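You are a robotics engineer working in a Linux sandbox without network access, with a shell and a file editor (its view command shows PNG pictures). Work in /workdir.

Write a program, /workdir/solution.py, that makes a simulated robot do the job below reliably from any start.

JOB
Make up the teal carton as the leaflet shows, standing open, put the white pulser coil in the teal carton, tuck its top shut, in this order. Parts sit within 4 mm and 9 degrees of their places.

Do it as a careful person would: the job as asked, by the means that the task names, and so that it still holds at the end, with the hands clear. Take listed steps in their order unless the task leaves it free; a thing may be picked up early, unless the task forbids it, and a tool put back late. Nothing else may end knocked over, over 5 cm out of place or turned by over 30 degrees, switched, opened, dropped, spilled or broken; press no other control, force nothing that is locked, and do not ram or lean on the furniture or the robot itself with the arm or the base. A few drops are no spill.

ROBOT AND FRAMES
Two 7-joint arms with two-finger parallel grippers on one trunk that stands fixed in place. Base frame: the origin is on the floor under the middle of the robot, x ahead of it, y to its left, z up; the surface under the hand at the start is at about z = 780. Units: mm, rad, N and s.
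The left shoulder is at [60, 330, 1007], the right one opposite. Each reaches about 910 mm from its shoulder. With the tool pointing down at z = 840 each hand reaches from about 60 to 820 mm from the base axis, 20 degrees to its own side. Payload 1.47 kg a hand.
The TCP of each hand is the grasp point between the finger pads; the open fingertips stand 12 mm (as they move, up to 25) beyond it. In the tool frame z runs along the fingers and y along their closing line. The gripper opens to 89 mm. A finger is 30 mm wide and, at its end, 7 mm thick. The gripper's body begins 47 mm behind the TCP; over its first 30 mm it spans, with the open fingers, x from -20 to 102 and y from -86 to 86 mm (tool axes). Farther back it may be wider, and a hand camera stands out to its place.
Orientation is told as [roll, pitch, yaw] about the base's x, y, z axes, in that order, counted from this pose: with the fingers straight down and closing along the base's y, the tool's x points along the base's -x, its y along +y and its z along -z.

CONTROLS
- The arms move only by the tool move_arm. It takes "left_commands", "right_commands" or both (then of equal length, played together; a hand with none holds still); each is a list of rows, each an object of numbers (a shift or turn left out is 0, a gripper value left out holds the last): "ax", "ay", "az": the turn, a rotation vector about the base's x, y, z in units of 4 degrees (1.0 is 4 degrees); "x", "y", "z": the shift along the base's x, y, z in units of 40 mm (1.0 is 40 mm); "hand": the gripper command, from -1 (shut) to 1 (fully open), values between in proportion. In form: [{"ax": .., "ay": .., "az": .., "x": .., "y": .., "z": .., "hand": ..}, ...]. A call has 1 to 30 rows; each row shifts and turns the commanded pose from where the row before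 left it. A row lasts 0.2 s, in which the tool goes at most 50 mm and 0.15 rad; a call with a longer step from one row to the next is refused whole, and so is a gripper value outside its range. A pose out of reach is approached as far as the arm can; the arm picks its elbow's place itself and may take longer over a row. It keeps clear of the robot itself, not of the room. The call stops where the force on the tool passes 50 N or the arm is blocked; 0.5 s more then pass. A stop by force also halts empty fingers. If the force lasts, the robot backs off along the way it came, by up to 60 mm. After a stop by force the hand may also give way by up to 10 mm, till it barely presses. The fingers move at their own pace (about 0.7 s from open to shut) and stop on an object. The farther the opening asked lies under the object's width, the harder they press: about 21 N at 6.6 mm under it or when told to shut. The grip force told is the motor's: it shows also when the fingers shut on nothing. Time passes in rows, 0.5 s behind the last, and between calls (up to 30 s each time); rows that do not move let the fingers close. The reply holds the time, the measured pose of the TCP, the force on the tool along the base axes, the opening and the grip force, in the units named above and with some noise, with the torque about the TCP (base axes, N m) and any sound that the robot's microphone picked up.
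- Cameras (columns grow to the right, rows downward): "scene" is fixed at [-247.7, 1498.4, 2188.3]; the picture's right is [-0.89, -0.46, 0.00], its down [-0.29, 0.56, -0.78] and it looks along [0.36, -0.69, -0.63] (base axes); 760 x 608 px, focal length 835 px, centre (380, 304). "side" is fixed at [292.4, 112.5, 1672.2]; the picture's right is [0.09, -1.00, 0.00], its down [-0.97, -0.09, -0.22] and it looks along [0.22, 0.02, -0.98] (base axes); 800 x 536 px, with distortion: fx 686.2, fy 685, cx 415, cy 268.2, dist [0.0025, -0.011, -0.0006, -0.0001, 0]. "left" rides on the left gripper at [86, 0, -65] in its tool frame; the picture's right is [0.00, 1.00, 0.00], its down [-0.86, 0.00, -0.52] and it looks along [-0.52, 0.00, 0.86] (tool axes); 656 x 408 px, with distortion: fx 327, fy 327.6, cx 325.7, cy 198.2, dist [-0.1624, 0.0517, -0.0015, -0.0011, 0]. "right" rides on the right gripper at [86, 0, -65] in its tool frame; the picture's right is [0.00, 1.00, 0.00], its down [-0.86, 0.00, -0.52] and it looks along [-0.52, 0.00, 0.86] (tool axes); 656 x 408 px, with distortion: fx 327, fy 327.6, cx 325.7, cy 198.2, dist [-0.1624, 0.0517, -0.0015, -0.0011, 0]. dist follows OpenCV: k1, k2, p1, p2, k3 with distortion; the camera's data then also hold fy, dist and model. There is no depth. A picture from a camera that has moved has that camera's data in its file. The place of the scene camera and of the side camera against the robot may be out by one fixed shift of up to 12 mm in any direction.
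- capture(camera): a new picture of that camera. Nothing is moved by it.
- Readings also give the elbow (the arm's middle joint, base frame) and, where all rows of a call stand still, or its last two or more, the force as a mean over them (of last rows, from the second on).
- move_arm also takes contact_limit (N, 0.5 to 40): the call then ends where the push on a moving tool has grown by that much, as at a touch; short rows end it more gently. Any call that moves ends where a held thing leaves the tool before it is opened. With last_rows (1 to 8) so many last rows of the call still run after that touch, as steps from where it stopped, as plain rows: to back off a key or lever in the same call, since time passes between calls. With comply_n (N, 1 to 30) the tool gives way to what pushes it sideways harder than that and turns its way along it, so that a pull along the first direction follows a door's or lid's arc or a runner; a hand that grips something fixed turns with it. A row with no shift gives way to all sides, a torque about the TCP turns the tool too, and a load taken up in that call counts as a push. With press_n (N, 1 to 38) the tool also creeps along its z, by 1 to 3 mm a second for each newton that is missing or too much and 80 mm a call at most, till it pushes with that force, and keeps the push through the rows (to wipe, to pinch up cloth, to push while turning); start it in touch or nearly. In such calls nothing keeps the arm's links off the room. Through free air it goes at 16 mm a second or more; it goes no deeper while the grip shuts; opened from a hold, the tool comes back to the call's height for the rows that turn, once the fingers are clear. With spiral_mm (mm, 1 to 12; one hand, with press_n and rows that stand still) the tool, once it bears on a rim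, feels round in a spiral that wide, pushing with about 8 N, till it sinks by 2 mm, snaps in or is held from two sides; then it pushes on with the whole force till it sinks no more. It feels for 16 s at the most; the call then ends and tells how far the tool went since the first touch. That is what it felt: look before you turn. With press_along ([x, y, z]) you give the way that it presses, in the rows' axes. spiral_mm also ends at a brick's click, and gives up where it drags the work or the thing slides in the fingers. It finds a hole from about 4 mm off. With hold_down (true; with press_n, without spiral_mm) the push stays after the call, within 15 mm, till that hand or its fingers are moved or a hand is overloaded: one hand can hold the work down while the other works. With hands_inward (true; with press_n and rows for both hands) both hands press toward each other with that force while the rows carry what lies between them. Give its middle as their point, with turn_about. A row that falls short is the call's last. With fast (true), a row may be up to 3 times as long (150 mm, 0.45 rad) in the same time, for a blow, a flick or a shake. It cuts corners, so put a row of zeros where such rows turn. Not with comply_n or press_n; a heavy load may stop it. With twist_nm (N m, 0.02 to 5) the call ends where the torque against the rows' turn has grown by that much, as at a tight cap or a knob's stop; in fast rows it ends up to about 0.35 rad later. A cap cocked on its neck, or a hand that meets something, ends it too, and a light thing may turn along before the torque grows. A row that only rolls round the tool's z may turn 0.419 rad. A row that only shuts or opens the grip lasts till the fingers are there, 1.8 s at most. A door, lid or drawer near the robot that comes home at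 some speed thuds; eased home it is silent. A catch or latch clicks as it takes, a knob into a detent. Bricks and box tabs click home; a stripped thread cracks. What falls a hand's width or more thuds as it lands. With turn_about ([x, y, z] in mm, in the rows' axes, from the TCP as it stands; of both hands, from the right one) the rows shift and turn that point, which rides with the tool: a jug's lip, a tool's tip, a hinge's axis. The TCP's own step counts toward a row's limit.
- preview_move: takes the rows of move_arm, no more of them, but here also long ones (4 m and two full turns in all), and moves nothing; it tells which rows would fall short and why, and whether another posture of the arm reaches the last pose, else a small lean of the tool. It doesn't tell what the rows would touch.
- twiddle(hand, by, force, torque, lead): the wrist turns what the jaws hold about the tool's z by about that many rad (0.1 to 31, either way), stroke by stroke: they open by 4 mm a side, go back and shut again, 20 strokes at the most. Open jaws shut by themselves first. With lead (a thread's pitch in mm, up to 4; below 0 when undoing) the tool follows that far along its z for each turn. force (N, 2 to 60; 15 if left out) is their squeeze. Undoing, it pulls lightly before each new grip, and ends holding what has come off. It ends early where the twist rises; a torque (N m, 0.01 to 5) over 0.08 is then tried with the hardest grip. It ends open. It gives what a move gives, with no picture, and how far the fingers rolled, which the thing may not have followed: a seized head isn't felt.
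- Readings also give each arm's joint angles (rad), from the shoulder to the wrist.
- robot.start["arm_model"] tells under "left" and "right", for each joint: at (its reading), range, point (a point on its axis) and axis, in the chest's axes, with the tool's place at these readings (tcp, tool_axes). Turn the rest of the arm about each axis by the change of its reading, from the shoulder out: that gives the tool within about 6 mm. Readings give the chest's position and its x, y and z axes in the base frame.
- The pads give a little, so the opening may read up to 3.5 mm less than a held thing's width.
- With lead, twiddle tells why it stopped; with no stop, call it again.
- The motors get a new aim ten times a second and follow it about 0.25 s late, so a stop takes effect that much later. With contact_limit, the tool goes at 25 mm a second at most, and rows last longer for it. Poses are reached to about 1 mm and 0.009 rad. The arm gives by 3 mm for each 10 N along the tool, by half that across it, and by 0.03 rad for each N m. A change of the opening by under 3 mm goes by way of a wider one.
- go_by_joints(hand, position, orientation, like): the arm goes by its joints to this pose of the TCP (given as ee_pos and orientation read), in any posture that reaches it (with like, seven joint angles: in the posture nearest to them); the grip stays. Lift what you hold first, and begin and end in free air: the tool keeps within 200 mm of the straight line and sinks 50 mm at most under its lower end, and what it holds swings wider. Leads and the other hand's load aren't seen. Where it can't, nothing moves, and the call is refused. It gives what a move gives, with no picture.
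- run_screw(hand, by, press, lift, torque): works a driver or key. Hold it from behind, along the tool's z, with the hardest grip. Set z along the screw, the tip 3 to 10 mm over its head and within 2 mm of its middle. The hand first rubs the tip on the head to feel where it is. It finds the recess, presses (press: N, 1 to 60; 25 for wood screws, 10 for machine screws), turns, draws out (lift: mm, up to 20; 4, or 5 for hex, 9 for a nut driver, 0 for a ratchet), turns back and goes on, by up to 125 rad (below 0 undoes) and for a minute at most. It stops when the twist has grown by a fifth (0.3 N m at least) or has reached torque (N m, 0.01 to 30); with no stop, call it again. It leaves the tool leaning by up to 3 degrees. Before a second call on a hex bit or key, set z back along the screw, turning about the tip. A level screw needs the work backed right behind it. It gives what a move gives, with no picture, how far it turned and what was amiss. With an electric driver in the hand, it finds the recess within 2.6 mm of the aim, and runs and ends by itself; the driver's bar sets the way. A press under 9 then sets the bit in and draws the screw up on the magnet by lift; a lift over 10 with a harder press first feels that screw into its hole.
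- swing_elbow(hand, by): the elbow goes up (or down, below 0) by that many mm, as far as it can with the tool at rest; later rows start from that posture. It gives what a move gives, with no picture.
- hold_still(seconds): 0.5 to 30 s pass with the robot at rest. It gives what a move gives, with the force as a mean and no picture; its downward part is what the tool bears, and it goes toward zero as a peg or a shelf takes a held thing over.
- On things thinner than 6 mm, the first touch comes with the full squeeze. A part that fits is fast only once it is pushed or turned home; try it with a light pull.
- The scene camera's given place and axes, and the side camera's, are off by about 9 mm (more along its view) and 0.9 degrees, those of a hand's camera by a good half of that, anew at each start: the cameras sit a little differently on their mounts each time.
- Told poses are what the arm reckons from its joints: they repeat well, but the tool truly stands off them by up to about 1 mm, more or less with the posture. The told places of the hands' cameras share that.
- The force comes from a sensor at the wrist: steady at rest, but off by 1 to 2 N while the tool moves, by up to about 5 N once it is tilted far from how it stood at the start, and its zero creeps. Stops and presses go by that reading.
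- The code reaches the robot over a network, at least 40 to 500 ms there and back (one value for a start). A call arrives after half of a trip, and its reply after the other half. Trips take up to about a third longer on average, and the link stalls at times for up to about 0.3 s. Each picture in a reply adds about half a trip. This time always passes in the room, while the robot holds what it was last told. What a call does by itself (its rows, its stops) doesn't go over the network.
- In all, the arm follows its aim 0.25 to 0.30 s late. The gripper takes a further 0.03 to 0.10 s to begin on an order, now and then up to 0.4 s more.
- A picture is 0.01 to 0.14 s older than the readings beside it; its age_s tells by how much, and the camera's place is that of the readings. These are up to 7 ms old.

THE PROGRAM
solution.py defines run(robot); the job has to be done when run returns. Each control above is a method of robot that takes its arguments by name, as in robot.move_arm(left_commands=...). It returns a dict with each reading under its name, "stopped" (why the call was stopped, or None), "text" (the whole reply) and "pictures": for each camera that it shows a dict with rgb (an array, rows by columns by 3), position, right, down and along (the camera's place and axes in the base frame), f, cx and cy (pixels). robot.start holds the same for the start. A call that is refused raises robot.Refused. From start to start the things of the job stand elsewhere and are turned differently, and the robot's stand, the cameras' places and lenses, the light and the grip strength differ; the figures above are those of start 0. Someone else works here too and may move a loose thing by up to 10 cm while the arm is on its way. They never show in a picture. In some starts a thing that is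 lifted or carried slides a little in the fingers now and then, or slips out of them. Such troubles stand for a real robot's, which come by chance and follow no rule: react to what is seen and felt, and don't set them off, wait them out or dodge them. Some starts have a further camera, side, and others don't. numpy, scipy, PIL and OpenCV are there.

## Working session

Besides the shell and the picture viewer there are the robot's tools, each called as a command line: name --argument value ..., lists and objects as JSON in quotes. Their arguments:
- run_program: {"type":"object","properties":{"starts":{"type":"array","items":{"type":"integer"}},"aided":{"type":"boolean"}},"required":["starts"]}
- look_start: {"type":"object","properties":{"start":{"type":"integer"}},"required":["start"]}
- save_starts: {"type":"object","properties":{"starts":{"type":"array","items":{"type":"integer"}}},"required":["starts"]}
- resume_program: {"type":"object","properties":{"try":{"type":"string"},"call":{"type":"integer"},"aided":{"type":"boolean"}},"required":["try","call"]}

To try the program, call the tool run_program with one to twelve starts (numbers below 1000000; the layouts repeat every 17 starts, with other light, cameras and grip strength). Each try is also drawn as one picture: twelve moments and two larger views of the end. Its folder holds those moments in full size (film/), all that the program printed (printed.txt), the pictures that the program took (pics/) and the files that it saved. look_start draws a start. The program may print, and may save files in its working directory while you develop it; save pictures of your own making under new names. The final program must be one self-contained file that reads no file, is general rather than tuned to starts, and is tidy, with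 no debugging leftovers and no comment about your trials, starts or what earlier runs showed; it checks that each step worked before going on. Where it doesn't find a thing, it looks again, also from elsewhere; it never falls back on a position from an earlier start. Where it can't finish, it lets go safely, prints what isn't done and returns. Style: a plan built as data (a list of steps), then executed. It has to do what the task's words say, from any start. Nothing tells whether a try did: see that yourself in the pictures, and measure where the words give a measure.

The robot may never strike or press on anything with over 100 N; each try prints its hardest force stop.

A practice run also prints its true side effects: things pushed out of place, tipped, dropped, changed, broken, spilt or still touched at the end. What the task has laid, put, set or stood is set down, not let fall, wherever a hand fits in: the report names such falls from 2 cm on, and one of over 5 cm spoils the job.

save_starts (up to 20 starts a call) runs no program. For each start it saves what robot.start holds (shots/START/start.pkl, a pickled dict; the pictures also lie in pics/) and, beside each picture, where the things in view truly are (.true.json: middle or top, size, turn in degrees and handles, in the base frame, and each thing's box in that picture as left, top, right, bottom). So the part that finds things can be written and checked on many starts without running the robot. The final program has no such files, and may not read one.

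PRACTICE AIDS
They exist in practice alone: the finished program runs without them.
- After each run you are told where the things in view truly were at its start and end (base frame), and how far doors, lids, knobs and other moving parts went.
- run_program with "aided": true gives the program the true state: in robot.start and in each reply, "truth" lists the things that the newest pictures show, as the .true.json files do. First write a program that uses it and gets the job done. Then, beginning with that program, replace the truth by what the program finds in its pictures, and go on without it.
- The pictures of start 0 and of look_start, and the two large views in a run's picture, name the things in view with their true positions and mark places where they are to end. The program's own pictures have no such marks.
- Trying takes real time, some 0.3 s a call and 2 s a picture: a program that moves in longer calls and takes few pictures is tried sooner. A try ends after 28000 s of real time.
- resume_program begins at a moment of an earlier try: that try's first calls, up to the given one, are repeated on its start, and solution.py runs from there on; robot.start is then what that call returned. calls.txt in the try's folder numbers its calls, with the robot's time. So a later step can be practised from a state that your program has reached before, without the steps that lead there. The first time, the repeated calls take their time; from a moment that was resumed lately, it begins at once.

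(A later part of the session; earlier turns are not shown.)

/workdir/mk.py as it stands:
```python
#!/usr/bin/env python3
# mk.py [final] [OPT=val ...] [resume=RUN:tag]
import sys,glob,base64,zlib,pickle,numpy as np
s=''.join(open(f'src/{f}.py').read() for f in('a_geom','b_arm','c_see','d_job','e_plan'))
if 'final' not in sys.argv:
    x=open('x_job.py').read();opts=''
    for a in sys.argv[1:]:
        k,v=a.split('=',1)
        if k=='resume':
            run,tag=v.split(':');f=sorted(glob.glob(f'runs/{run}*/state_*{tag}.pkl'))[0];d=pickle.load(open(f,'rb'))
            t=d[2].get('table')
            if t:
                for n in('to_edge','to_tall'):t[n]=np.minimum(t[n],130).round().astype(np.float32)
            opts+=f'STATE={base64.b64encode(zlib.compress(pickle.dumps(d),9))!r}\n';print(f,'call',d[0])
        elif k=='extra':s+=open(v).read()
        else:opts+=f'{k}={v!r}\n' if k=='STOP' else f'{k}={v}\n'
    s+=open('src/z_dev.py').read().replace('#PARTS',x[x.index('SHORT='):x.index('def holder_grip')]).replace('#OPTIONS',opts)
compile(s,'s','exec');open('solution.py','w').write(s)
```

resume_program --try "126_start80" --call 183 --aided true

```text
start 80: the program ran to its end; ended at 490 s after 136 calls; force stops 0; side effects: none; picture: runs/128_start80/film.png
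truly, at the start (base frame, mm): white pulser coil middle [489.0, -49.0, 790.0], turned 49.0 degrees; teal carton top [577.0, 66.0, 819.0], turned -156.0 degrees; back box flap middle [565.0, -344.0, 915.0], turned to -18.0 degrees (shut 90.0, open -18.0); top tuck middle [499.0, 132.0, 802.0], turned to 0.0 degrees (shut 90.0, open 0.0); top lid middle [511.0, 107.0, 802.0], turned to 0.0 degrees (shut 90.0, open 0.0); bottom label-side dust flap middle [541.0, 36.0, 799.0], turned to -0.0 degrees (shut 90.0, open 0.0); left box flap middle [456.0, -430.0, 912.0], turned to -18.0 degrees (shut 90.0, open -18.0); carton panel middle [529.0, 66.0, 802.0], turned to 6.0 degrees (shut 0.0, open 90.0); side panel middle [529.0, 66.0, 799.0], turned to 6.0 degrees (shut 0.0, open 90.0); top far-side dust flap middle [555.0, 113.0, 800.0], turned to 0.0 degrees (shut 90.0, open 0.0); sealed carton middle [495.0, -383.0, 850.0], turned 0.0 degrees; carton panel middle [569.0, 85.0, 800.0], turned to 6.0 degrees (shut 0.0, open 90.0); bottom tuck middle [599.0, 19.0, 796.0], turned to -0.0 degrees (shut 90.0, open 0.0); bottom lid middle [587.0, 44.0, 796.0], turned to -0.0 degrees (shut 90.0, open 0.0); bottom far-side dust flap middle [583.0, 56.0, 799.0], turned to 0.0 degrees (shut 90.0, open 0.0); blank rest middle [552.0, 77.0, 789.0], turned -66.0 degrees
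truly, at the end (base frame, mm): teal carton middle [453.0, -23.0, 803.0], turned -64.0 degrees; white pulser coil middle [475.0, -15.0, 792.0], turned -69.0 degrees; teal carton top [473.0, -13.0, 783.0], turned -64.0 degrees; top far-side dust flap middle [469.0, -3.0, 825.0], turned to 89.3 degrees (shut 90.0, open 0.0); top lid middle [474.0, -14.0, 826.0], turned to 90.0 degrees (shut 90.0, open 0.0); carton panel middle [464.0, 6.0, 803.0], turned to 88.5 degrees (shut 0.0, open 90.0); top tuck middle [456.0, -23.0, 819.0], turned to 102.9 degrees (shut 90.0, open 0.0); carton panel middle [494.0, -5.0, 803.0], turned to 88.5 degrees (shut 0.0, open 90.0); side panel middle [483.0, -34.0, 803.0], turned to 88.5 degrees (shut 0.0, open 90.0); bottom far-side dust flap middle [467.0, -4.0, 781.0], turned to 89.3 degrees (shut 90.0, open 0.0); bottom tuck middle [491.0, -5.0, 787.0], turned to 101.1 degrees (shut 90.0, open 0.0); bottom lid middle [473.0, -13.0, 780.0], turned to 90.0 degrees (shut 90.0, open 0.0); blank rest middle [552.0, 77.0, 789.0], turned -66.0 degrees; bottom label-side dust flap middle [480.0, -23.0, 781.0], turned to 89.4 degrees (shut 90.0, open 0.0); carton leaflet middle [742.0, -74.0, 913.0], turned -91.0 degrees; back box flap middle [565.0, -344.0, 915.0], turned to -18.0 degrees (shut 90.0, open -18.0)
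truly, parts that move: back box flap turns from 90 (shut) to -18 (open) degrees: -18 at the start, -18 to -18 on the way, -18 at the end; top tuck turns from 90 (shut) to 0 (open) degrees: 0 at the start, 0 to 102.9 on the way, 102.9 at the end; top lid turns from 90 (shut) to 0 (open) degrees: 0 at the start, -95 to 90 on the way, 90 at the end; bottom label-side dust flap turns from 90 (shut) to 0 (open) degrees: -0 at the start, -0 to 93.3 on the way, 89.4 at the end; left box flap turns from 90 (shut) to -18 (open) degrees: -18 at the start, -18 to -18 on the way, -18 at the end; carton panel turns from 0 (shut) to 90 (open) degrees: 6 at the start, 6 to 6 on the way, 6 at the end; side panel turns from 0 (shut) to 90 (open) degrees: 6 at the start, 6 to 131.7 on the way, 88.5 at the end; top far-side dust flap turns from 90 (shut) to 0 (open) degrees: 0 at the start, 0 to 100 on the way, 89.3 at the end
183 restand: <stopped in row 11 (right hand): the force on the tool change>
240 put_coil: [-0.6 -2.3] -6.0
248 centre_coil: <stopped in row 6 (right hand): the force on the tool changed> [-1.4 -1.7] -5.0 seen [-2.  -1.1] -4.0
285 tuckt: lid-72(-65) [65/70/85/89 80(81) 86(88) 96(97) 96(97) 102(103) 67.0/102.9] lid89(90) > 90.0/102.9/89.3/-
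312 finish: lid88(90)
The coil is in the carton, and the carton is shut.
calls 319 t 490
```

```bash
cd /workdir && cp -r src src_129 && ./mk.py final && cp solution.py final_129.py && awk 'length>116{print FILENAME": "FNR": "length}' solution.py; python3 -m pyflakes solution.py 2>&1 | head; wc -l solution.py; grep -n "open(\|pickle\|truth" solution.py
```

```text
solution.py: 789: 117
solution.py: 1000: 117
python3.13: No module named pyflakes
1770 solution.py
```

run_program --starts '[101,102,103,104,105,107]'

```text
start 101: the program ran to its end; ended at 396 s after 237 calls; force stops 0; side effects: none; picture: runs/129_start101/film.png
truly, at the start (base frame, mm): white pulser coil middle [517.0, -164.0, 790.0], turned -111.0 degrees; teal carton top [557.0, 48.0, 819.0], turned -168.0 degrees; back box flap middle [565.0, -294.0, 915.0], turned to -18.0 degrees (shut 90.0, open -18.0); left box flap middle [456.0, -380.0, 912.0], turned to -18.0 degrees (shut 90.0, open -18.0); sealed carton middle [495.0, -333.0, 850.0], turned 0.0 degrees; sealed carton middle [542.0, -333.0, 850.0], turned 0.0 degrees; top tuck middle [495.0, 130.0, 802.0], turned to 0.0 degrees (shut 90.0, open 0.0); sealed carton middle [495.0, -380.0, 850.0], turned 0.0 degrees; top lid middle [501.0, 103.0, 802.0], turned to 0.0 degrees (shut 90.0, open 0.0); sealed carton middle [542.0, -380.0, 850.0], turned 0.0 degrees; top far-side dust flap middle [545.0, 100.0, 800.0], turned to 0.0 degrees (shut 90.0, open 0.0); carton panel middle [510.0, 59.0, 802.0], turned to 6.0 degrees (shut 0.0, open 90.0); sealed carton middle [495.0, -426.0, 850.0], turned 0.0 degrees; side panel middle [510.0, 59.0, 799.0], turned to 6.0 degrees (shut 0.0, open 90.0); carton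 panel middle [553.0, 68.0, 800.0], turned to 6.0 degrees (shut 0.0, open 90.0); sealed carton middle [588.0, -380.0, 850.0], turned 0.0 degrees
truly, at the end (base frame, mm): teal carton middle [465.0, 146.0, 803.0], turned -73.0 degrees; white pulser coil middle [486.0, 151.0, 792.0], turned -73.0 degrees; teal carton top [486.0, 153.0, 783.0], turned -73.0 degrees; top far-side dust flap middle [484.0, 163.0, 825.0], turned to 89.3 degrees (shut 90.0, open 0.0); top lid middle [486.0, 151.0, 826.0], turned to 90.0 degrees (shut 90.0, open 0.0); carton panel middle [480.0, 173.0, 803.0], turned to 88.0 degrees (shut 0.0, open 90.0); top tuck middle [467.0, 145.0, 819.0], turned to 101.1 degrees (shut 90.0, open 0.0); carton panel middle [508.0, 158.0, 803.0], turned to 88.0 degrees (shut 0.0, open 90.0); side panel middle [493.0, 130.0, 803.0], turned to 88.0 degrees (shut 0.0, open 90.0); bottom far-side dust flap middle [481.0, 162.0, 781.0], turned to 89.3 degrees (shut 90.0, open 0.0); bottom tuck middle [505.0, 158.0, 787.0], turned to 102.9 degrees (shut 90.0, open 0.0); bottom lid middle [486.0, 153.0, 780.0], turned to 90.0 degrees (shut 90.0, open 0.0); bottom label-side dust flap middle [491.0, 142.0, 781.0], turned to 89.5 degrees (shut 90.0, open 0.0); blank rest middle [535.0, 64.0, 789.0], turned -78.0 degrees; carton leaflet middle [739.0, -7.0, 913.0], turned -92.0 degrees; back box flap middle [565.0, -294.0, 915.0], turned to -18.0 degrees (shut 90.0, open -18.0)
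truly, parts that move: back box flap turns from 90 (shut) to -18 (open) degrees: -18 at the start, -18 to -18 on the way, -18 at the end; left box flap turns from 90 (shut) to -18 (open) degrees: -18 at the start, -18 to -18 on the way, -18 at the end; top tuck turns from 90 (shut) to 0 (open) degrees: 0 at the start, 0 to 101.5 on the way, 101.1 at the end; top lid turns from 90 (shut) to 0 (open) degrees: 0 at the start, -87.8 to 90 on the way, 90 at the end; top far-side dust flap turns from 90 (shut) to 0 (open) degrees: 0 at the start, 0 to 92.4 on the way, 89.3 at the end; carton panel turns from 0 (shut) to 90 (open) degrees: 6 at the start, 6 to 6 on the way, 6 at the end; side panel turns from 0 (shut) to 90 (open) degrees: 6 at the start, 6 to 134.4 on the way, 88 at the end; carton panel turns from 0 (shut) to 90 (open) degrees: 6 at the start, 6 to 6 on the way, 6 at the end
The coil is in the carton, and the carton is shut.

start 102: the program ran to its end; ended at 375 s after 231 calls; force stops 0; side effects: none; picture: runs/129_start102/film.png
truly, at the start (base frame, mm): white pulser coil middle [490.0, 47.0, 790.0], turned -53.0 degrees; teal carton top [603.0, 192.0, 819.0], turned -167.0 degrees; left box flap middle [456.0, -230.0, 912.0], turned to -18.0 degrees (shut 90.0, open -18.0); back box flap middle [565.0, -144.0, 915.0], turned to -18.0 degrees (shut 90.0, open -18.0); sealed carton middle [495.0, -183.0, 850.0], turned 0.0 degrees; sealed carton middle [542.0, -183.0, 850.0], turned 0.0 degrees; sealed carton middle [495.0, -230.0, 850.0], turned 0.0 degrees; sealed carton middle [542.0, -230.0, 850.0], turned 0.0 degrees; sealed carton middle [588.0, -183.0, 850.0], turned 0.0 degrees; sealed carton middle [495.0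, -276.0, 850.0], turned 0.0 degrees; sealed carton middle [588.0, -230.0, 850.0], turned 0.0 degrees; sealed carton middle [542.0, -276.0, 850.0], turned 0.0 degrees; front box flap middle [565.0, -316.0, 915.0], turned to -18.0 degrees (shut 90.0, open -18.0); full outer box middle [565.0, -230.0, 830.0], turned 0.0 degrees; sealed carton middle [635.0, -183.0, 850.0], turned 0.0 degrees; top tuck middle [540.0, 272.0, 802.0], turned to 0.0 degrees (shut 90.0, open 0.0)
truly, at the end (base frame, mm): teal carton middle [451.0, 146.0, 803.0], turned -78.0 degrees; white pulser coil middle [473.0, 151.0, 792.0], turned -75.0 degrees; teal carton top [473.0, 151.0, 783.0], turned -78.0 degrees; top far-side dust flap middle [472.0, 163.0, 825.0], turned to 89.3 degrees (shut 90.0, open 0.0); carton panel middle [468.0, 174.0, 803.0], turned to 92.0 degrees (shut 0.0, open 90.0); top lid middle [473.0, 153.0, 826.0], turned to 90.0 degrees (shut 90.0, open 0.0); top label-side dust flap middle [474.0, 140.0, 825.0], turned to 89.4 degrees (shut 90.0, open 0.0); top tuck middle [453.0, 148.0, 819.0], turned to 98.9 degrees (shut 90.0, open 0.0); carton panel middle [495.0, 157.0, 803.0], turned to 92.0 degrees (shut 0.0, open 90.0); bottom far-side dust flap middle [470.0, 163.0, 781.0], turned to 89.3 degrees (shut 90.0, open 0.0); side panel middle [477.0, 130.0, 803.0], turned to 92.0 degrees (shut 0.0, open 90.0); bottom tuck middle [492.0, 155.0, 787.0], turned to 103.7 degrees (shut 90.0, open 0.0); bottom lid middle [473.0, 151.0, 780.0], turned to 90.0 degrees (shut 90.0, open 0.0); bottom label-side dust flap middle [476.0, 141.0, 781.0], turned to 89.5 degrees (shut 90.0, open 0.0); blank rest middle [581.0, 208.0, 789.0], turned -77.0 degrees; carton leaflet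 middle [743.0, 130.0, 913.0], turned -89.0 degrees
truly, parts that move: left box flap turns from 90 (shut) to -18 (open) degrees: -18 at the start, -18 to -18 on the way, -18 at the end; back box flap turns from 90 (shut) to -18 (open) degrees: -18 at the start, -18 to -18 on the way, -18 at the end; front box flap turns from 90 (shut) to -18 (open) degrees: -18 at the start, -18 to -18 on the way, -18 at the end; top tuck turns from 90 (shut) to 0 (open) degrees: 0 at the start, 0 to 100.8 on the way, 98.9 at the end; right box flap turns from 90 (shut) to -18 (open) degrees: -18 at the start, -18 to -18 on the way, -18 at the end; bottom label-side dust flap turns from 90 (shut) to 0 (open) degrees: -0 at the start, -0 to 91.1 on the way, 89.5 at the end; carton panel turns from 0 (shut) to 90 (open) degrees: 6 at the start, 6 to 6 on the way, 6 at the end; bottom far-side dust flap turns from 90 (shut) to 0 (open) degrees: 0 at the start, 0 to 89.4 on the way, 89.3 at the end
The coil is in the carton, and the carton is shut.

start 103: the program ran to its end; ended at 501 s after 295 calls; force stops 0; side effects: none; picture: runs/129_start103/film.png
truly, at the start (base frame, mm): white pulser coil middle [534.0, -44.0, 790.0], turned 138.0 degrees; teal carton top [547.0, 56.0, 819.0], turned -180.0 degrees; back box flap middle [565.0, -344.0, 915.0], turned to -18.0 degrees (shut 90.0, open -18.0); left box flap middle [456.0, -430.0, 912.0], turned to -18.0 degrees (shut 90.0, open -18.0); sealed carton middle [495.0, -383.0, 850.0], turned 0.0 degrees; sealed carton middle [542.0, -383.0, 850.0], turned 0.0 degrees; top tuck middle [503.0, 149.0, 802.0], turned to 0.0 degrees (shut 90.0, open 0.0); top lid middle [503.0, 121.0, 802.0],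 turned to 0.0 degrees (shut 90.0, open 0.0); carton panel middle [503.0, 76.0, 802.0], turned to 6.0 degrees (shut 0.0, open 90.0); side panel middle [503.0, 76.0, 799.0], turned to 6.0 degrees (shut 0.0, open 90.0); sealed carton middle [495.0, -430.0, 850.0], turned 0.0 degrees; sealed carton middle [588.0, -383.0, 850.0], turned 0.0 degrees; bottom label-side dust flap middle [502.0, 44.0, 799.0], turned to -0.0 degrees (shut 90.0, open 0.0); top far-side dust flap middle [546.0, 109.0, 800.0], turned to 0.0 degrees (shut 90.0, open 0.0); sealed carton middle [542.0, -430.0, 850.0], turned 0.0 degrees; carton panel middle [547.0, 77.0, 800.0], turned to 6.0 degrees (shut 0.0, open 90.0)
truly, at the end (base frame, mm): teal carton middle [520.0, -151.0, 803.0], turned 33.0 degrees; white pulser coil middle [501.0, -164.0, 795.0], turned 112.0 degrees; teal carton top [507.0, -178.0, 803.0], turned 33.0 degrees; top far-side dust flap middle [486.0, -130.0, 825.0], turned to 0.2 degrees (shut 90.0, open 0.0); carton panel middle [499.0, -159.0, 825.0], turned to 90.1 degrees (shut 0.0, open 90.0); bottom far-side dust flap middle [508.0, -179.0, 814.0], turned to 89.3 degrees (shut 90.0, open 0.0); carton panel middle [478.0, -168.0, 803.0], turned to 90.1 degrees (shut 0.0, open 90.0); bottom tuck middle [487.0, -182.0, 803.0], turned to 100.5 degrees (shut 90.0, open 0.0); bottom lid middle [508.0, -180.0, 803.0], turned to 90.0 degrees (shut 90.0, open 0.0); top lid middle [449.0, -141.0, 803.0], turned to -51.8 degrees (shut 90.0, open 0.0); top tuck middle [428.0, -128.0, 803.0], turned to 69.6 degrees (shut 90.0, open 0.0); bottom label-side dust flap middle [506.0, -180.0, 792.0], turned to 89.4 degrees (shut 90.0, open 0.0); top label-side dust flap middle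 [488.0, -129.0, 781.0], turned to 5.8 degrees (shut 90.0, open 0.0); side panel middle [499.0, -159.0, 780.0], turned to 90.1 degrees (shut 0.0, open 90.0); back box flap middle [565.0, -344.0, 915.0], turned to -18.0 degrees (shut 90.0, open -18.0); left box flap middle [456.0, -430.0, 912.0], turned to -18.0 degrees (shut 90.0, open -18.0)
truly, parts that move: back box flap turns from 90 (shut) to -18 (open) degrees: -18 at the start, -18 to -18 on the way, -18 at the end; left box flap turns from 90 (shut) to -18 (open) degrees: -18 at the start, -18 to -18 on the way, -18 at the end; top tuck turns from 90 (shut) to 0 (open) degrees: 0 at the start, 0 to 87.7 on the way, 69.6 at the end; top lid turns from 90 (shut) to 0 (open) degrees: 0 at the start, -95 to 0.2 on the way, -51.8 at the end; carton panel turns from 0 (shut) to 90 (open) degrees: 6 at the start, 6 to 6 on the way, 6 at the end; side panel turns from 0 (shut) to 90 (open) degrees: 6 at the start, 6 to 132.1 on the way, 90.1 at the end; bottom label-side dust flap turns from 90 (shut) to 0 (open) degrees: -0 at the start, -0 to 95.8 on the way, 89.4 at the end; top far-side dust flap turns from 90 (shut) to 0 (open) degrees: 0 at the start, 0 to 0.2 on the way, 0.2 at the end
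steady the carton: the carton is not seen in the left hand
steady the carton: the carton does not stand where it was put
find the carton: the carton is not in sight
find the carton: the carton is not in sight
find the carton: the carton is not in sight
find the carton: the carton is not in sight
find the carton: the carton is not in sight
Not done: steady the carton, fold the top dust flaps, tuck the top shut, let go

start 104: the program ran to its end; ended at 337 s after 218 calls; force stops 0; side effects: none; picture: runs/129_start104/film.png
truly, at the start (base frame, mm): white pulser coil middle [539.0, -125.0, 790.0], turned 17.0 degrees; teal carton top [524.0, 102.0, 819.0], turned 158.0 degrees; back box flap middle [565.0, -244.0, 915.0], turned to -18.0 degrees (shut 90.0, open -18.0); left box flap middle [456.0, -330.0, 912.0], turned to -18.0 degrees (shut 90.0, open -18.0); sealed carton middle [495.0, -283.0, 850.0], turned 0.0 degrees; sealed carton middle [542.0, -283.0, 850.0], turned 0.0 degrees; sealed carton middle [495.0, -330.0, 850.0], turned 0.0 degrees; sealed carton middle [588.0, -283.0, 850.0], turned 0.0 degrees; sealed carton middle [542.0, -330.0, 850.0], turned 0.0 degrees; sealed carton middle [495.0, -376.0, 850.0], turned 0.0 degrees; sealed carton middle [588.0, -330.0, 850.0], turned 0.0 degrees; sealed carton middle [635.0, -283.0, 850.0], turned 0.0 degrees; front box flap middle [565.0, -416.0, 915.0], turned to -18.0 degrees (shut 90.0, open -18.0); sealed carton middle [542.0, -376.0, 850.0], turned 0.0 degrees; full outer box middle [565.0, -330.0, 830.0], turned 0.0 degrees; right box flap middle [674.0, -330.0, 912.0], turned to -18.0 degrees (shut 90.0, open -18.0)
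truly, at the end (base frame, mm): teal carton middle [505.0, 8.0, 803.0], turned -77.0 degrees; white pulser coil middle [526.0, 15.0, 792.0], turned -79.0 degrees; teal carton top [527.0, 13.0, 783.0], turned -77.0 degrees; blank rest middle [524.0, 112.0, 789.0], turned -99.0 degrees; top far-side dust flap middle [525.0, 24.0, 825.0], turned to 89.3 degrees (shut 90.0, open 0.0); top lid middle [526.0, 13.0, 826.0], turned to 90.0 degrees (shut 90.0, open 0.0); carton panel middle [522.0, 35.0, 803.0], turned to 90.0 degrees (shut 0.0, open 90.0); top tuck middle [507.0, 9.0, 819.0], turned to 100.7 degrees (shut 90.0, open 0.0); carton panel middle [548.0, 18.0, 803.0], turned to 90.0 degrees (shut 0.0, open 90.0); side panel middle [532.0, -9.0, 803.0], turned to 90.0 degrees (shut 0.0, open 90.0); bottom far-side dust flap middle [523.0, 24.0, 781.0], turned to 89.3 degrees (shut 90.0, open 0.0); bottom tuck middle [546.0, 18.0, 787.0], turned to 97.7 degrees (shut 90.0, open 0.0); bottom lid middle [527.0, 13.0, 780.0], turned to 90.0 degrees (shut 90.0, open 0.0); bottom label-side dust flap middle [530.0, 3.0, 781.0], turned to 89.3 degrees (shut 90.0, open 0.0); carton leaflet middle [735.0, -29.0, 913.0], turned -90.0 degrees; back box flap middle [565.0, -244.0, 915.0], turned to -18.0 degrees (shut 90.0, open -18.0)
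truly, parts that move: back box flap turns from 90 (shut) to -18 (open) degrees: -18 at the start, -18 to -18 on the way, -18 at the end; left box flap turns from 90 (shut) to -18 (open) degrees: -18 at the start, -18 to -18 on the way, -18 at the end; front box flap turns from 90 (shut) to -18 (open) degrees: -18 at the start, -18 to -18 on the way, -18 at the end; right box flap turns from 90 (shut) to -18 (open) degrees: -18 at the start, -18 to -18 on the way, -18 at the end; bottom label-side dust flap turns from 90 (shut) to 0 (open) degrees: -0 at the start, -0 to 98.7 on the way, 89.3 at the end; carton panel turns from 0 (shut) to 90 (open) degrees: 6 at the start, 6 to 6 on the way, 6 at the end; bottom tuck turns from 90 (shut) to 0 (open) degrees: -0 at the start, -0 to 97.7 on the way, 97.7 at the end; bottom lid turns from 90 (shut) to 0 (open) degrees: -0 at the start, -63.9 to 90 on the way, 90 at the end
The coil is in the carton, and the carton is shut.

start 105: the program ran to its end; ended at 434 s after 267 calls; force stops 0; side effects: none; picture: runs/129_start105/film.png
truly, at the start (base frame, mm): white pulser coil middle [549.0, -71.0, 790.0], turned -19.0 degrees; teal carton top [588.0, 74.0, 819.0], turned -153.0 degrees; back box flap middle [565.0, -244.0, 915.0], turned to -18.0 degrees (shut 90.0, open -18.0); left box flap middle [456.0, -330.0, 912.0], turned to -18.0 degrees (shut 90.0, open -18.0); sealed carton middle [495.0, -283.0, 850.0], turned 0.0 degrees; sealed carton middle [542.0, -283.0, 850.0], turned 0.0 degrees; sealed carton middle [495.0, -330.0, 850.0], turned 0.0 degrees; sealed carton middle [588.0, -283.0, 850.0], turned 0.0 degrees; sealed carton middle [542.0, -330.0, 850.0], turned 0.0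 degrees; sealed carton middle [588.0, -330.0, 850.0], turned 0.0 degrees; sealed carton middle [635.0, -283.0, 850.0], turned 0.0 degrees; sealed carton middle [495.0, -376.0, 850.0], turned 0.0 degrees; sealed carton middle [542.0, -376.0, 850.0], turned 0.0 degrees; full outer box middle [565.0, -330.0, 830.0], turned 0.0 degrees; front box flap middle [565.0, -416.0, 915.0], turned to -18.0 degrees (shut 90.0, open -18.0); right box flap middle [674.0, -330.0, 912.0], turned to -18.0 degrees (shut 90.0, open -18.0)
truly, at the end (base frame, mm): teal carton middle [457.0, 147.0, 803.0], turned -75.0 degrees; white pulser coil middle [480.0, 151.0, 792.0], turned -79.0 degrees; teal carton top [479.0, 152.0, 783.0], turned -75.0 degrees; top far-side dust flap middle [477.0, 163.0, 825.0], turned to 89.3 degrees (shut 90.0, open 0.0); carton panel middle [474.0, 174.0, 803.0], turned to 89.2 degrees (shut 0.0, open 90.0); top lid middle [479.0, 152.0, 826.0], turned to 90.0 degrees (shut 90.0, open 0.0); top tuck middle [460.0, 147.0, 819.0], turned to 101.7 degrees (shut 90.0, open 0.0); carton panel middle [501.0, 157.0, 803.0], turned to 89.2 degrees (shut 0.0, open 90.0); bottom far-side dust flap middle [475.0, 162.0, 781.0], turned to 89.3 degrees (shut 90.0, open 0.0); side panel middle [485.0, 130.0, 803.0], turned to 89.2 degrees (shut 0.0, open 90.0); bottom tuck middle [498.0, 157.0, 787.0], turned to 101.5 degrees (shut 90.0, open 0.0); bottom lid middle [479.0, 152.0, 780.0], turned to 90.0 degrees (shut 90.0, open 0.0); bottom label-side dust flap middle [483.0, 141.0, 781.0], turned to 89.4 degrees (shut 90.0, open 0.0); blank rest middle [563.0, 84.0, 789.0], turned -63.0 degrees; carton leaflet middle [744.0, 32.0, 913.0], turned -91.0 degrees; back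 box flap middle [565.0, -244.0, 915.0], turned to -18.0 degrees (shut 90.0, open -18.0)
truly, parts that move: back box flap turns from 90 (shut) to -18 (open) degrees: -18 at the start, -18 to -18 on the way, -18 at the end; left box flap turns from 90 (shut) to -18 (open) degrees: -18 at the start, -18 to -18 on the way, -18 at the end; front box flap turns from 90 (shut) to -18 (open) degrees: -18 at the start, -18 to -18 on the way, -18 at the end; right box flap turns from 90 (shut) to -18 (open) degrees: -18 at the start, -18 to -18 on the way, -18 at the end; carton panel turns from 0 (shut) to 90 (open) degrees: 6 at the start, 6 to 6 on the way, 6 at the end; bottom label-side dust flap turns from 90 (shut) to 0 (open) degrees: -0 at the start, -0 to 91.9 on the way, 89.4 at the end; top lid turns from 90 (shut) to 0 (open) degrees: 0 at the start, -87.7 to 90 on the way, 90 at the end; carton panel turns from 0 (shut) to 90 (open) degrees: 6 at the start, 6 to 6 on the way, 6 at the end
put the coil in: the right hand has lost its load
The coil is in the carton, and the carton is shut.

start 107: the program ran to its end; ended at 429 s after 226 calls; force stops 0; side effects: none; picture: runs/129_start107/film.png
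truly, at the start (base frame, mm): white pulser coil middle [491.0, 32.0, 790.0], turned 44.0 degrees; teal carton top [547.0, 83.0, 819.0], turned -178.0 degrees; back box flap middle [565.0, -294.0, 915.0], turned to -18.0 degrees (shut 90.0, open -18.0); left box flap middle [456.0, -380.0, 912.0], turned to -18.0 degrees (shut 90.0, open -18.0); bottom label-side dust flap middle [502.0, 70.0, 799.0], turned to -0.0 degrees (shut 90.0, open 0.0); sealed carton middle [495.0, -333.0, 850.0], turned 0.0 degrees; bottom tuck middle [548.0, 32.0, 796.0], turned to -0.0 degrees (shut 90.0, open 0.0); carton panel middle [502.0, 103.0, 802.0], turned to 6.0 degrees (shut 0.0, open 90.0); bottom lid middle [547.0, 59.0, 796.0], turned to -0.0 degrees (shut 90.0, open 0.0); side panel middle [502.0, 103.0, 799.0], turned to 6.0 degrees (shut 0.0, open 90.0); bottom far-side dust flap middle [548.0, 72.0, 799.0], turned to 0.0 degrees (shut 90.0, open 0.0); sealed carton middle [542.0, -333.0, 850.0], turned 0.0 degrees; top tuck middle [500.0, 175.0, 802.0], turned to 0.0 degrees (shut 90.0, open 0.0); top lid middle [501.0, 147.0, 802.0], turned to 0.0 degrees (shut 90.0, open 0.0); carton panel middle [546.0, 104.0, 800.0], turned to 6.0 degrees (shut 0.0, open 90.0); sealed carton middle [495.0, -380.0, 850.0], turned 0.0 degrees
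truly, at the end (base frame, mm): teal carton middle [527.0, -98.0, 803.0], turned -96.0 degrees; white pulser coil middle [550.0, -102.0, 792.0], turned -96.0 degrees; teal carton top [550.0, -101.0, 783.0], turned -96.0 degrees; blank rest middle [527.0, 103.0, 789.0], turned -88.0 degrees; top far-side dust flap middle [552.0, -90.0, 825.0], turned to 89.3 degrees (shut 90.0, open 0.0); carton panel middle [552.0, -79.0, 803.0], turned to 88.9 degrees (shut 0.0, open 90.0); top lid middle [549.0, -102.0, 826.0], turned to 90.0 degrees (shut 90.0, open 0.0); top tuck middle [530.0, -99.0, 819.0], turned to 103.2 degrees (shut 90.0, open 0.0); carton panel middle [572.0, -104.0, 803.0], turned to 88.9 degrees (shut 0.0, open 90.0); bottom far-side dust flap middle [549.0, -90.0, 781.0], turned to 89.3 degrees (shut 90.0, open 0.0); side panel middle [547.0, -123.0, 803.0], turned to 88.9 degrees (shut 0.0, open 90.0); bottom tuck middle [569.0, -103.0, 787.0], turned to 103.8 degrees (shut 90.0, open 0.0); carton leaflet middle [742.0, -26.0, 913.0], turned -88.0 degrees; bottom lid middle [550.0, -101.0, 780.0], turned to 90.0 degrees (shut 90.0, open 0.0); back box flap middle [565.0, -294.0, 915.0], turned to -18.0 degrees (shut 90.0, open -18.0); bottom label-side dust flap middle [550.0, -112.0, 781.0], turned to 89.4 degrees (shut 90.0, open 0.0)
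truly, parts that move: back box flap turns from 90 (shut) to -18 (open) degrees: -18 at the start, -18 to -18 on the way, -18 at the end; left box flap turns from 90 (shut) to -18 (open) degrees: -18 at the start, -18 to -18 on the way, -18 at the end; bottom label-side dust flap turns from 90 (shut) to 0 (open) degrees: -0 at the start, -0 to 93.7 on the way, 89.4 at the end; bottom tuck turns from 90 (shut) to 0 (open) degrees: -0 at the start, -0 to 104.4 on the way, 103.8 at the end; carton panel turns from 0 (shut) to 90 (open) degrees: 6 at the start, 6 to 6 on the way, 6 at the end; bottom lid turns from 90 (shut) to 0 (open) degrees: -0 at the start, -59.6 to 90 on the way, 90 at the end; side panel turns from 0 (shut) to 90 (open) degrees: 6 at the start, 6 to 133.4 on the way, 88.9 at the end; bottom far-side dust flap turns from 90 (shut) to 0 (open) degrees: 0 at the start, 0 to 89.4 on the way, 89.3 at the end
The coil is in the carton, and the carton is shut.
```

```bash
cd /workdir && cat t64.py && cut -c1-150 runs/129_start103/calls.txt | sed -n '150,215p' && ls runs/129_start103/pics | grep png | tr '\n' ' '
```

```text
from vt import *
def pic(run,n):
    f=glob.glob(f'runs/{run}/pics/{n:03d}_*.json')[0];j=json.load(open(f));j['rgb']=np.array(Image.open(f[:-4]+'png').convert('RGB'));return j
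if __name__=='__main__':
    run=sys.argv[1];p=np.array(eval(sys.argv[2]),float);ims=[];half=int(os.environ.get('H',60));sc=float(os.environ.get('S',2.5))
    for n in map(int,sys.argv[3].split(',')):
        j=pic(run,n)
        v=View(j,np.zeros(6));m=np.clip(v.project(p).round().astype(int),0,np.array(v.size)-1);im=cv2.copyMakeBorder(u8(v.rgb),half,half,half,half,0)
        ims.append(label(cv2.resize(im[m[1]:m[1]+2*half,m[0]:m[0]+2*half],None,fx=sc,fy=sc,interpolation=cv2.INTER_CUBIC),n))
    show(ims,int(os.environ.get('C',4)))
150 257.7 s move_arm
151 258.8 s move_arm
152 260.5 s move_arm
153 263.7 s move_arm
154 264.0 s capture
155 266.7 s move_arm
156 267.0 s capture
157 268.4 s move_arm
158 269.9 s move_arm
159 271.6 s move_arm
160 271.9 s capture
161 273.7 s move_arm
162 276.7 s move_arm
163 278.1 s move_arm
164 280.8 s move_arm
165 282.1 s move_arm
166 282.3 s capture
167 284.1 s move_arm
168 284.4 s capture
169 285.8 s move_arm
170 286.0 s capture
171 287.3 s move_arm
172 287.5 s capture
173 288.7 s move_arm
174 288.9 s capture
175 290.6 s move_arm
176 292.3 s move_arm
177 294.3 s move_arm
178 294.5 s capture
179 295.9 s move_arm
180 296.1 s capture
181 298.2 s move_arm
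182 299.7 s move_arm
183 300.0 s capture
184 301.4 s move_arm
185 301.6 s capture
186 303.7 s move_arm
187 304.6 s move_arm
188 307.2 s go_by_joints
189 308.6 s move_arm
190 312.0 s go_by_joints
191 316.0 s move_arm
192 316.2 s capture
193 320.8 s move_arm
194 321.1 s capture
195 325.4 s move_arm
196 325.7 s capture
197 326.9 s move_arm
198 329.6 s go_by_joints
199 330.6 s go_by_joints
200 333.0 s move_arm
201 333.2 s capture
202 335.5 s move_arm
203 335.8 s capture
204 338.3 s move_arm
205 338.6 s capture
206 340.9 s move_arm
207 341.2 s capture
208 343.1 s move_arm
209 346.5 s go_by_joints
210 347.5 s go_by_joints
211 351.5 s move_arm
212 351.7 s capture
213 356.4 s move_arm
214 356.7 s capture
215 361.0 s move_arm
000_left.png 000_right.png 000_scene.png 000_side.png 005_right.png 008_right.png 010_right.png 017_right.png 019_right.png 022_right.png 028_left.png 030_left.png 033_left.png 035_left.png 037_left.png 040_left.png 054_left.png 057_left.png 066_left.png 068_right.png 080_left.png 082_right.png 092_right.png 101_right.png 102_left.png 104_right.png 114_right.png 116_right.png 119_right.png 121_right.png 123_right.png 128_left.png 130_right.png 143_left.png 145_right.png 155_right.png 157_right.png 179_left.png 181_right.png 186_right.png 188_right.png 193_right.png 200_right.png 202_left.png 204_right.png 206_left.png 208_right.png 212_left.png 214_right.png 218_left.png 220_right.png 228_right.png 230_right.png 232_right.png 238_right.png 240_right.png 242_right.png 244_right.png 250_right.png 252_right.png 254_right.png 259_right.png 262_right.png 264_right.png 266_right.png 271_right.png 274_right.png 276_right.png 281_right.png 283_right.png 285_right.png 287_right.png 293_right.png 295_right.png 297_right.png 303_right.png 305_right.png 307_right.png 309_right.png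 314_right.png 317_right.png 319_right.png 324_right.png 326_right.png 328_right.png 330_right.png 
```

View /workdir/runs/129_start103/film.png

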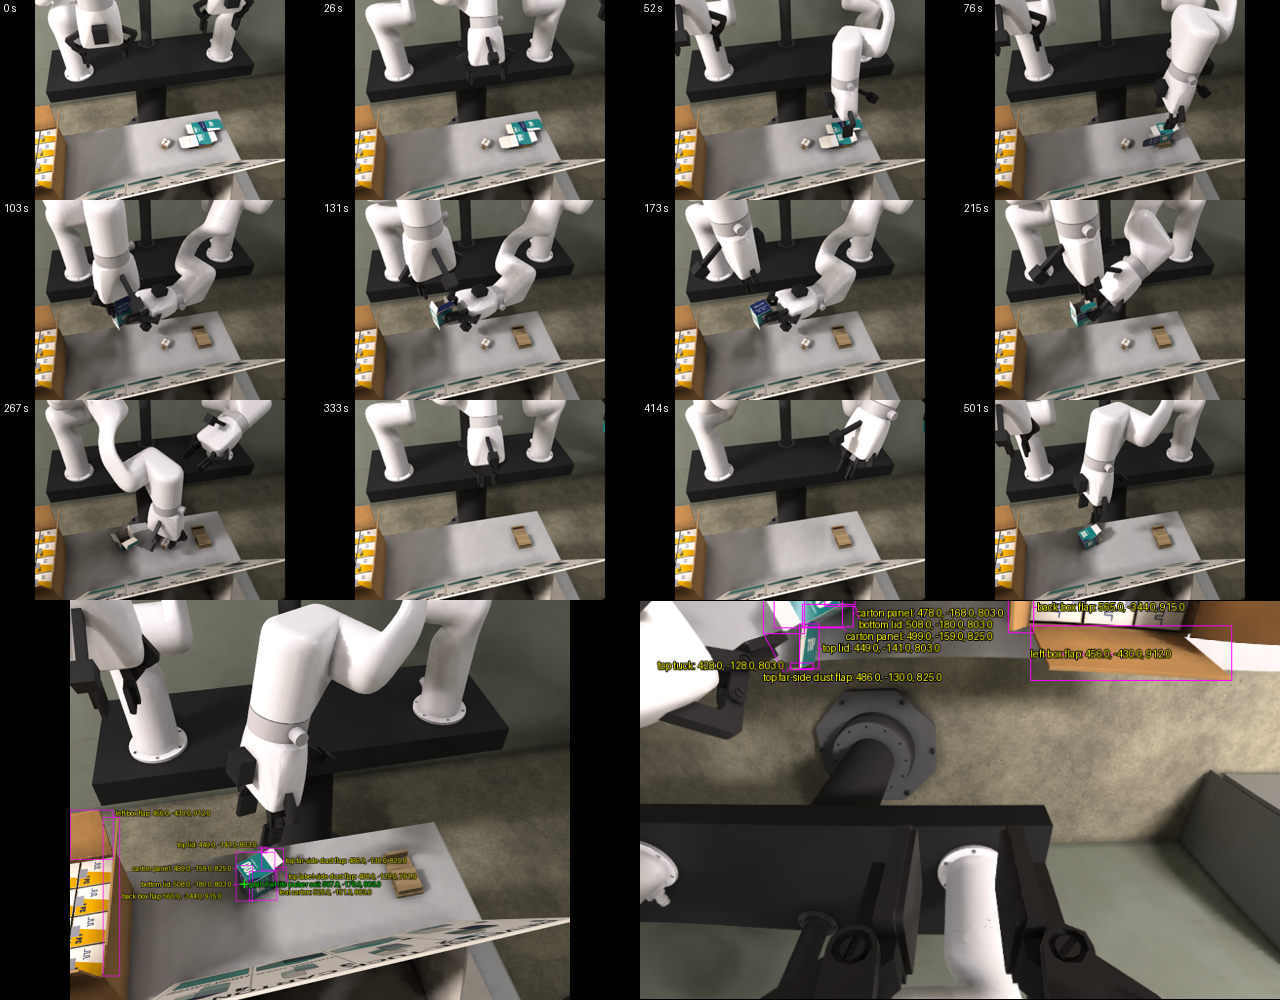

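```bash
cd /workdir && H=110 S=1.8 C=4 python3 t64.py 129_start103 "(500,-160,815)" 179,181,202,204,206,208,212,214 && grep -n "^def run" -B2 -A3 solution.py | head -3
```

```text
1767-
1768-
1769:def run(robot):
```

View /workdir/v/a.png

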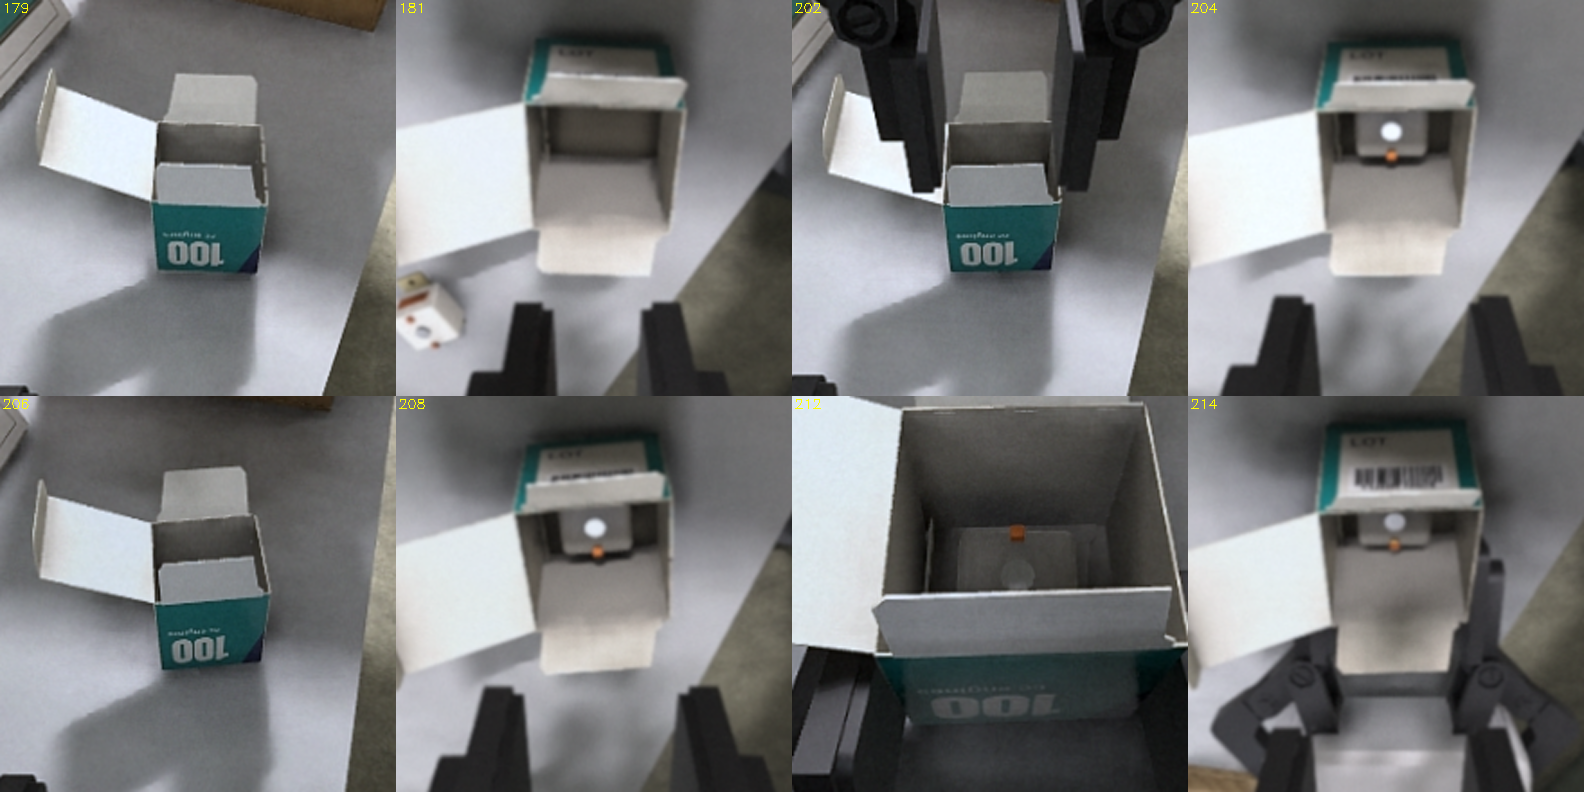

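```bash
cd /workdir && grep -h "steady: q\|steady:.* q0" runs/*/printed.txt | cut -c1-120 | tail -20; grep -c "not seen in the left hand" runs/*/printed.txt | grep -v ":0"; ./mk.py VERBOSE=1 STOP=steady
```

```text
156 steady: q0.19 [-3  0 19  0  1  0]
161 steady: q0.20 [ 4  0 19  0  1  0]
166 steady: q0.21 [-3  0 19  0  1  0]
164 steady: q0.53 [ 0  1 -2  0  0  0]
239 steady: q0.53 [ 0  1 -1  0  0  0]
196 steady: q0.52 [ 0  1 -1 -1  0 -1]
223 steady: q0.48 [ 0  0 -1 -1  1  0]
runs/079_start41/printed.txt:1
runs/129_start103/printed.txt:1
```

run_program --starts '[103]' --aided true

```text
start 103: the program ran to its end; ended at 316 s after 191 calls; force stops 0; side effects: teal carton is still touched; teal carton  back is still touched; picture: runs/130_start103/film.png
truly, at the start (base frame, mm): white pulser coil middle [534.0, -44.0, 790.0], turned 138.0 degrees; teal carton top [547.0, 56.0, 819.0], turned -180.0 degrees; back box flap middle [565.0, -344.0, 915.0], turned to -18.0 degrees (shut 90.0, open -18.0); left box flap middle [456.0, -430.0, 912.0], turned to -18.0 degrees (shut 90.0, open -18.0); sealed carton middle [495.0, -383.0, 850.0], turned 0.0 degrees; sealed carton middle [542.0, -383.0, 850.0], turned 0.0 degrees; top tuck middle [503.0, 149.0, 802.0], turned to 0.0 degrees (shut 90.0, open 0.0); top lid middle [503.0, 121.0, 802.0], turned to 0.0 degrees (shut 90.0, open 0.0); carton panel middle [503.0, 76.0, 802.0], turned to 6.0 degrees (shut 0.0, open 90.0); side panel middle [503.0, 76.0, 799.0], turned to 6.0 degrees (shut 0.0, open 90.0); sealed carton middle [495.0, -430.0, 850.0], turned 0.0 degrees; sealed carton middle [588.0, -383.0, 850.0], turned 0.0 degrees; bottom label-side dust flap middle [502.0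, 44.0, 799.0], turned to -0.0 degrees (shut 90.0, open 0.0); top far-side dust flap middle [546.0, 109.0, 800.0], turned to 0.0 degrees (shut 90.0, open 0.0); sealed carton middle [542.0, -430.0, 850.0], turned 0.0 degrees; carton panel middle [547.0, 77.0, 800.0], turned to 6.0 degrees (shut 0.0, open 90.0)
truly, at the end (base frame, mm): teal carton middle [480.0, -177.0, 803.0], turned -72.0 degrees; white pulser coil middle [503.0, -169.0, 792.0], turned 108.0 degrees; teal carton top [502.0, -170.0, 783.0], turned -72.0 degrees; carton panel middle [494.0, -147.0, 803.0], turned to 93.7 degrees (shut 0.0, open 90.0); top far-side dust flap middle [495.0, -147.0, 836.0], turned to 0.0 degrees (shut 90.0, open 0.0); bottom far-side dust flap middle [497.0, -158.0, 781.0], turned to 89.3 degrees (shut 90.0, open 0.0); carton panel middle [522.0, -160.0, 803.0], turned to 93.6 degrees (shut 0.0, open 90.0); bottom lid middle [502.0, -170.0, 780.0], turned to 90.0 degrees (shut 90.0, open 0.0); bottom tuck middle [520.0, -164.0, 787.0], turned to 101.4 degrees (shut 90.0, open 0.0); bottom label-side dust flap middle [505.0, -179.0, 781.0], turned to 89.6 degrees (shut 90.0, open 0.0); side panel middle [508.0, -190.0, 803.0], turned to 93.7 degrees (shut 0.0, open 90.0); top lid middle [540.0, -154.0, 836.0], turned to -62.4 degrees (shut 90.0, open 0.0); top label-side dust flap middle [510.0, -197.0, 832.0], turned to -42.3 degrees (shut 90.0, open 0.0); top tuck middle [557.0, -148.0, 852.0], turned to 65.9 degrees (shut 90.0, open 0.0); back box flap middle [565.0, -344.0, 915.0], turned to -18.0 degrees (shut 90.0, open -18.0); sealed carton middle [495.0, -383.0, 850.0], turned 0.0 degrees
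truly, parts that move: back box flap turns from 90 (shut) to -18 (open) degrees: -18 at the start, -18 to -18 on the way, -18 at the end; left box flap turns from 90 (shut) to -18 (open) degrees: -18 at the start, -18 to -18 on the way, -18 at the end; top tuck turns from 90 (shut) to 0 (open) degrees: 0 at the start, 0 to 88.3 on the way, 65.9 at the end; top lid turns from 90 (shut) to 0 (open) degrees: 0 at the start, -91.7 to 0.4 on the way, -62.4 at the end; carton panel turns from 0 (shut) to 90 (open) degrees: 6 at the start, 6 to 6 on the way, 6 at the end; side panel turns from 0 (shut) to 90 (open) degrees: 6 at the start, 6 to 133.8 on the way, 93.7 at the end; bottom label-side dust flap turns from 90 (shut) to 0 (open) degrees: -0 at the start, -0 to 95.2 on the way, 89.6 at the end; top far-side dust flap turns from 90 (shut) to 0 (open) degrees: 0 at the start, 0 to 0 on the way, 0 at the end
0 find_blank: q0.86 [0.0,-1.8,-8.2,0.3,0.2,0.2] S6/6
1 survey: q0.90 [0.1,-0.3,0.3,-0.0,-0.1,0.1] S6/6 q0.90 [0.4,-0.2,0.4,-0.0,-0.2,0.1] S6/6 spot [ 503. -166.] 23 mount [0.3 3.7 5.5]
19 sight_blank: q0.90 [-0.2,-0.3,1.2,-0.5,0.1,-0.1] S7/6 q0.93 [-1.1,-0.3,1.1,-0.5,0.1,-0.3] S7/6
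28 open_blank: q0.92 [-0.9,0.1,1.1,-0.3,0.4,-0.6] S5/6 q0.90 [-0.9,0.3,1.2,-0.3,0.2,-0.5] S5/6
41 lift_carton: q0.80 [1.0,0.2,0.7,-0.4,0.1,0.4] S99/100 q0.30 [6.0,0.8,0.9,0.2,101.4,3.9] S68/100 q0.81 [1.1,0.3,0.7,-0.3,-0.2,0.5] S99/100 q0.42 [0.9,0.5,0.2,0.2,97.9,2.2] S82/100 q0.42 [-11.8,0.6,5.1,-0.1,35.1,-0.1] S65/100 q0.24 [19.8,-8.3,-6.0,-3.0,98.1,-8.3] S49/100 q0.23 [1.4,-15.0,-16.5,-5.9,53.3,-0.4] S42/100 q0.20 [24.6,-22.5,-17.2,1.1,102.1,-9.9] S31/100 q0.80 [1.0,0.2,0.7,-0.4,-0.1,0.4] S99/100 q0.36 [3.9,1.7,1.9,2.1,102.3,2.1] S72/100
50 square: q0.62 [0.1,4.9,1.7,-0.2,0.8,0.5] S75/76 M0.42@57 q0.65 [0.4,1.0,-0.1,-0.7,2.1,0.6] S85/90
80 tuckb: q0.66 [0.4,1.6,0.0,-0.6,1.7,0.6] S85/90 lid-30(-32) [68/69/86/95 q0.75 [-0.1,1.1,-0.1,-1.0,1.4,0.1] S88/90 96(96) 97(96) 96(96) 100(100) 62.7/100.4] q0.64 [0.1,1.8,0.1,-0.7,1.8,0.2] S85/90 lid91(90) > 90.0/100.4/89.3/95.1
105 turn_over: q0.64 [0.1,-0.7,-0.8,-0.3,-1.1,0.2] S92/91
139 stand: q0.64 [-0.3,-1.1,-0.4,-0.0,-2.7,0.0] S92/91
158 put_coil: q0.59 [-0.3,-1.1,-0.6,-0.0,-2.1,-0.0] S92/91 [-0.7 -2.4] 3.0
166 centre_coil: q0.60 [0.2,-1.6,-0.7,-0.1,-2.9,0.1] S92/91 <stopped in row 8 (right hand): the force on the tool changed> q0.68 [0.1,-1.3,-0.5,-0.3,-2.9,0.1] S92/92 [-0.3 -0.6] 0.0 seen [ 0.3 -1.1] 1.0
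181 steady: q0.63 [0.2,-1.5,-0.5,-0.4,-2.7,0.1] S92/92 q0.41 [0.4,-1.2,-0.6,-0.1,-1.0,-0.0] S92/94
calls 191 t 315
```

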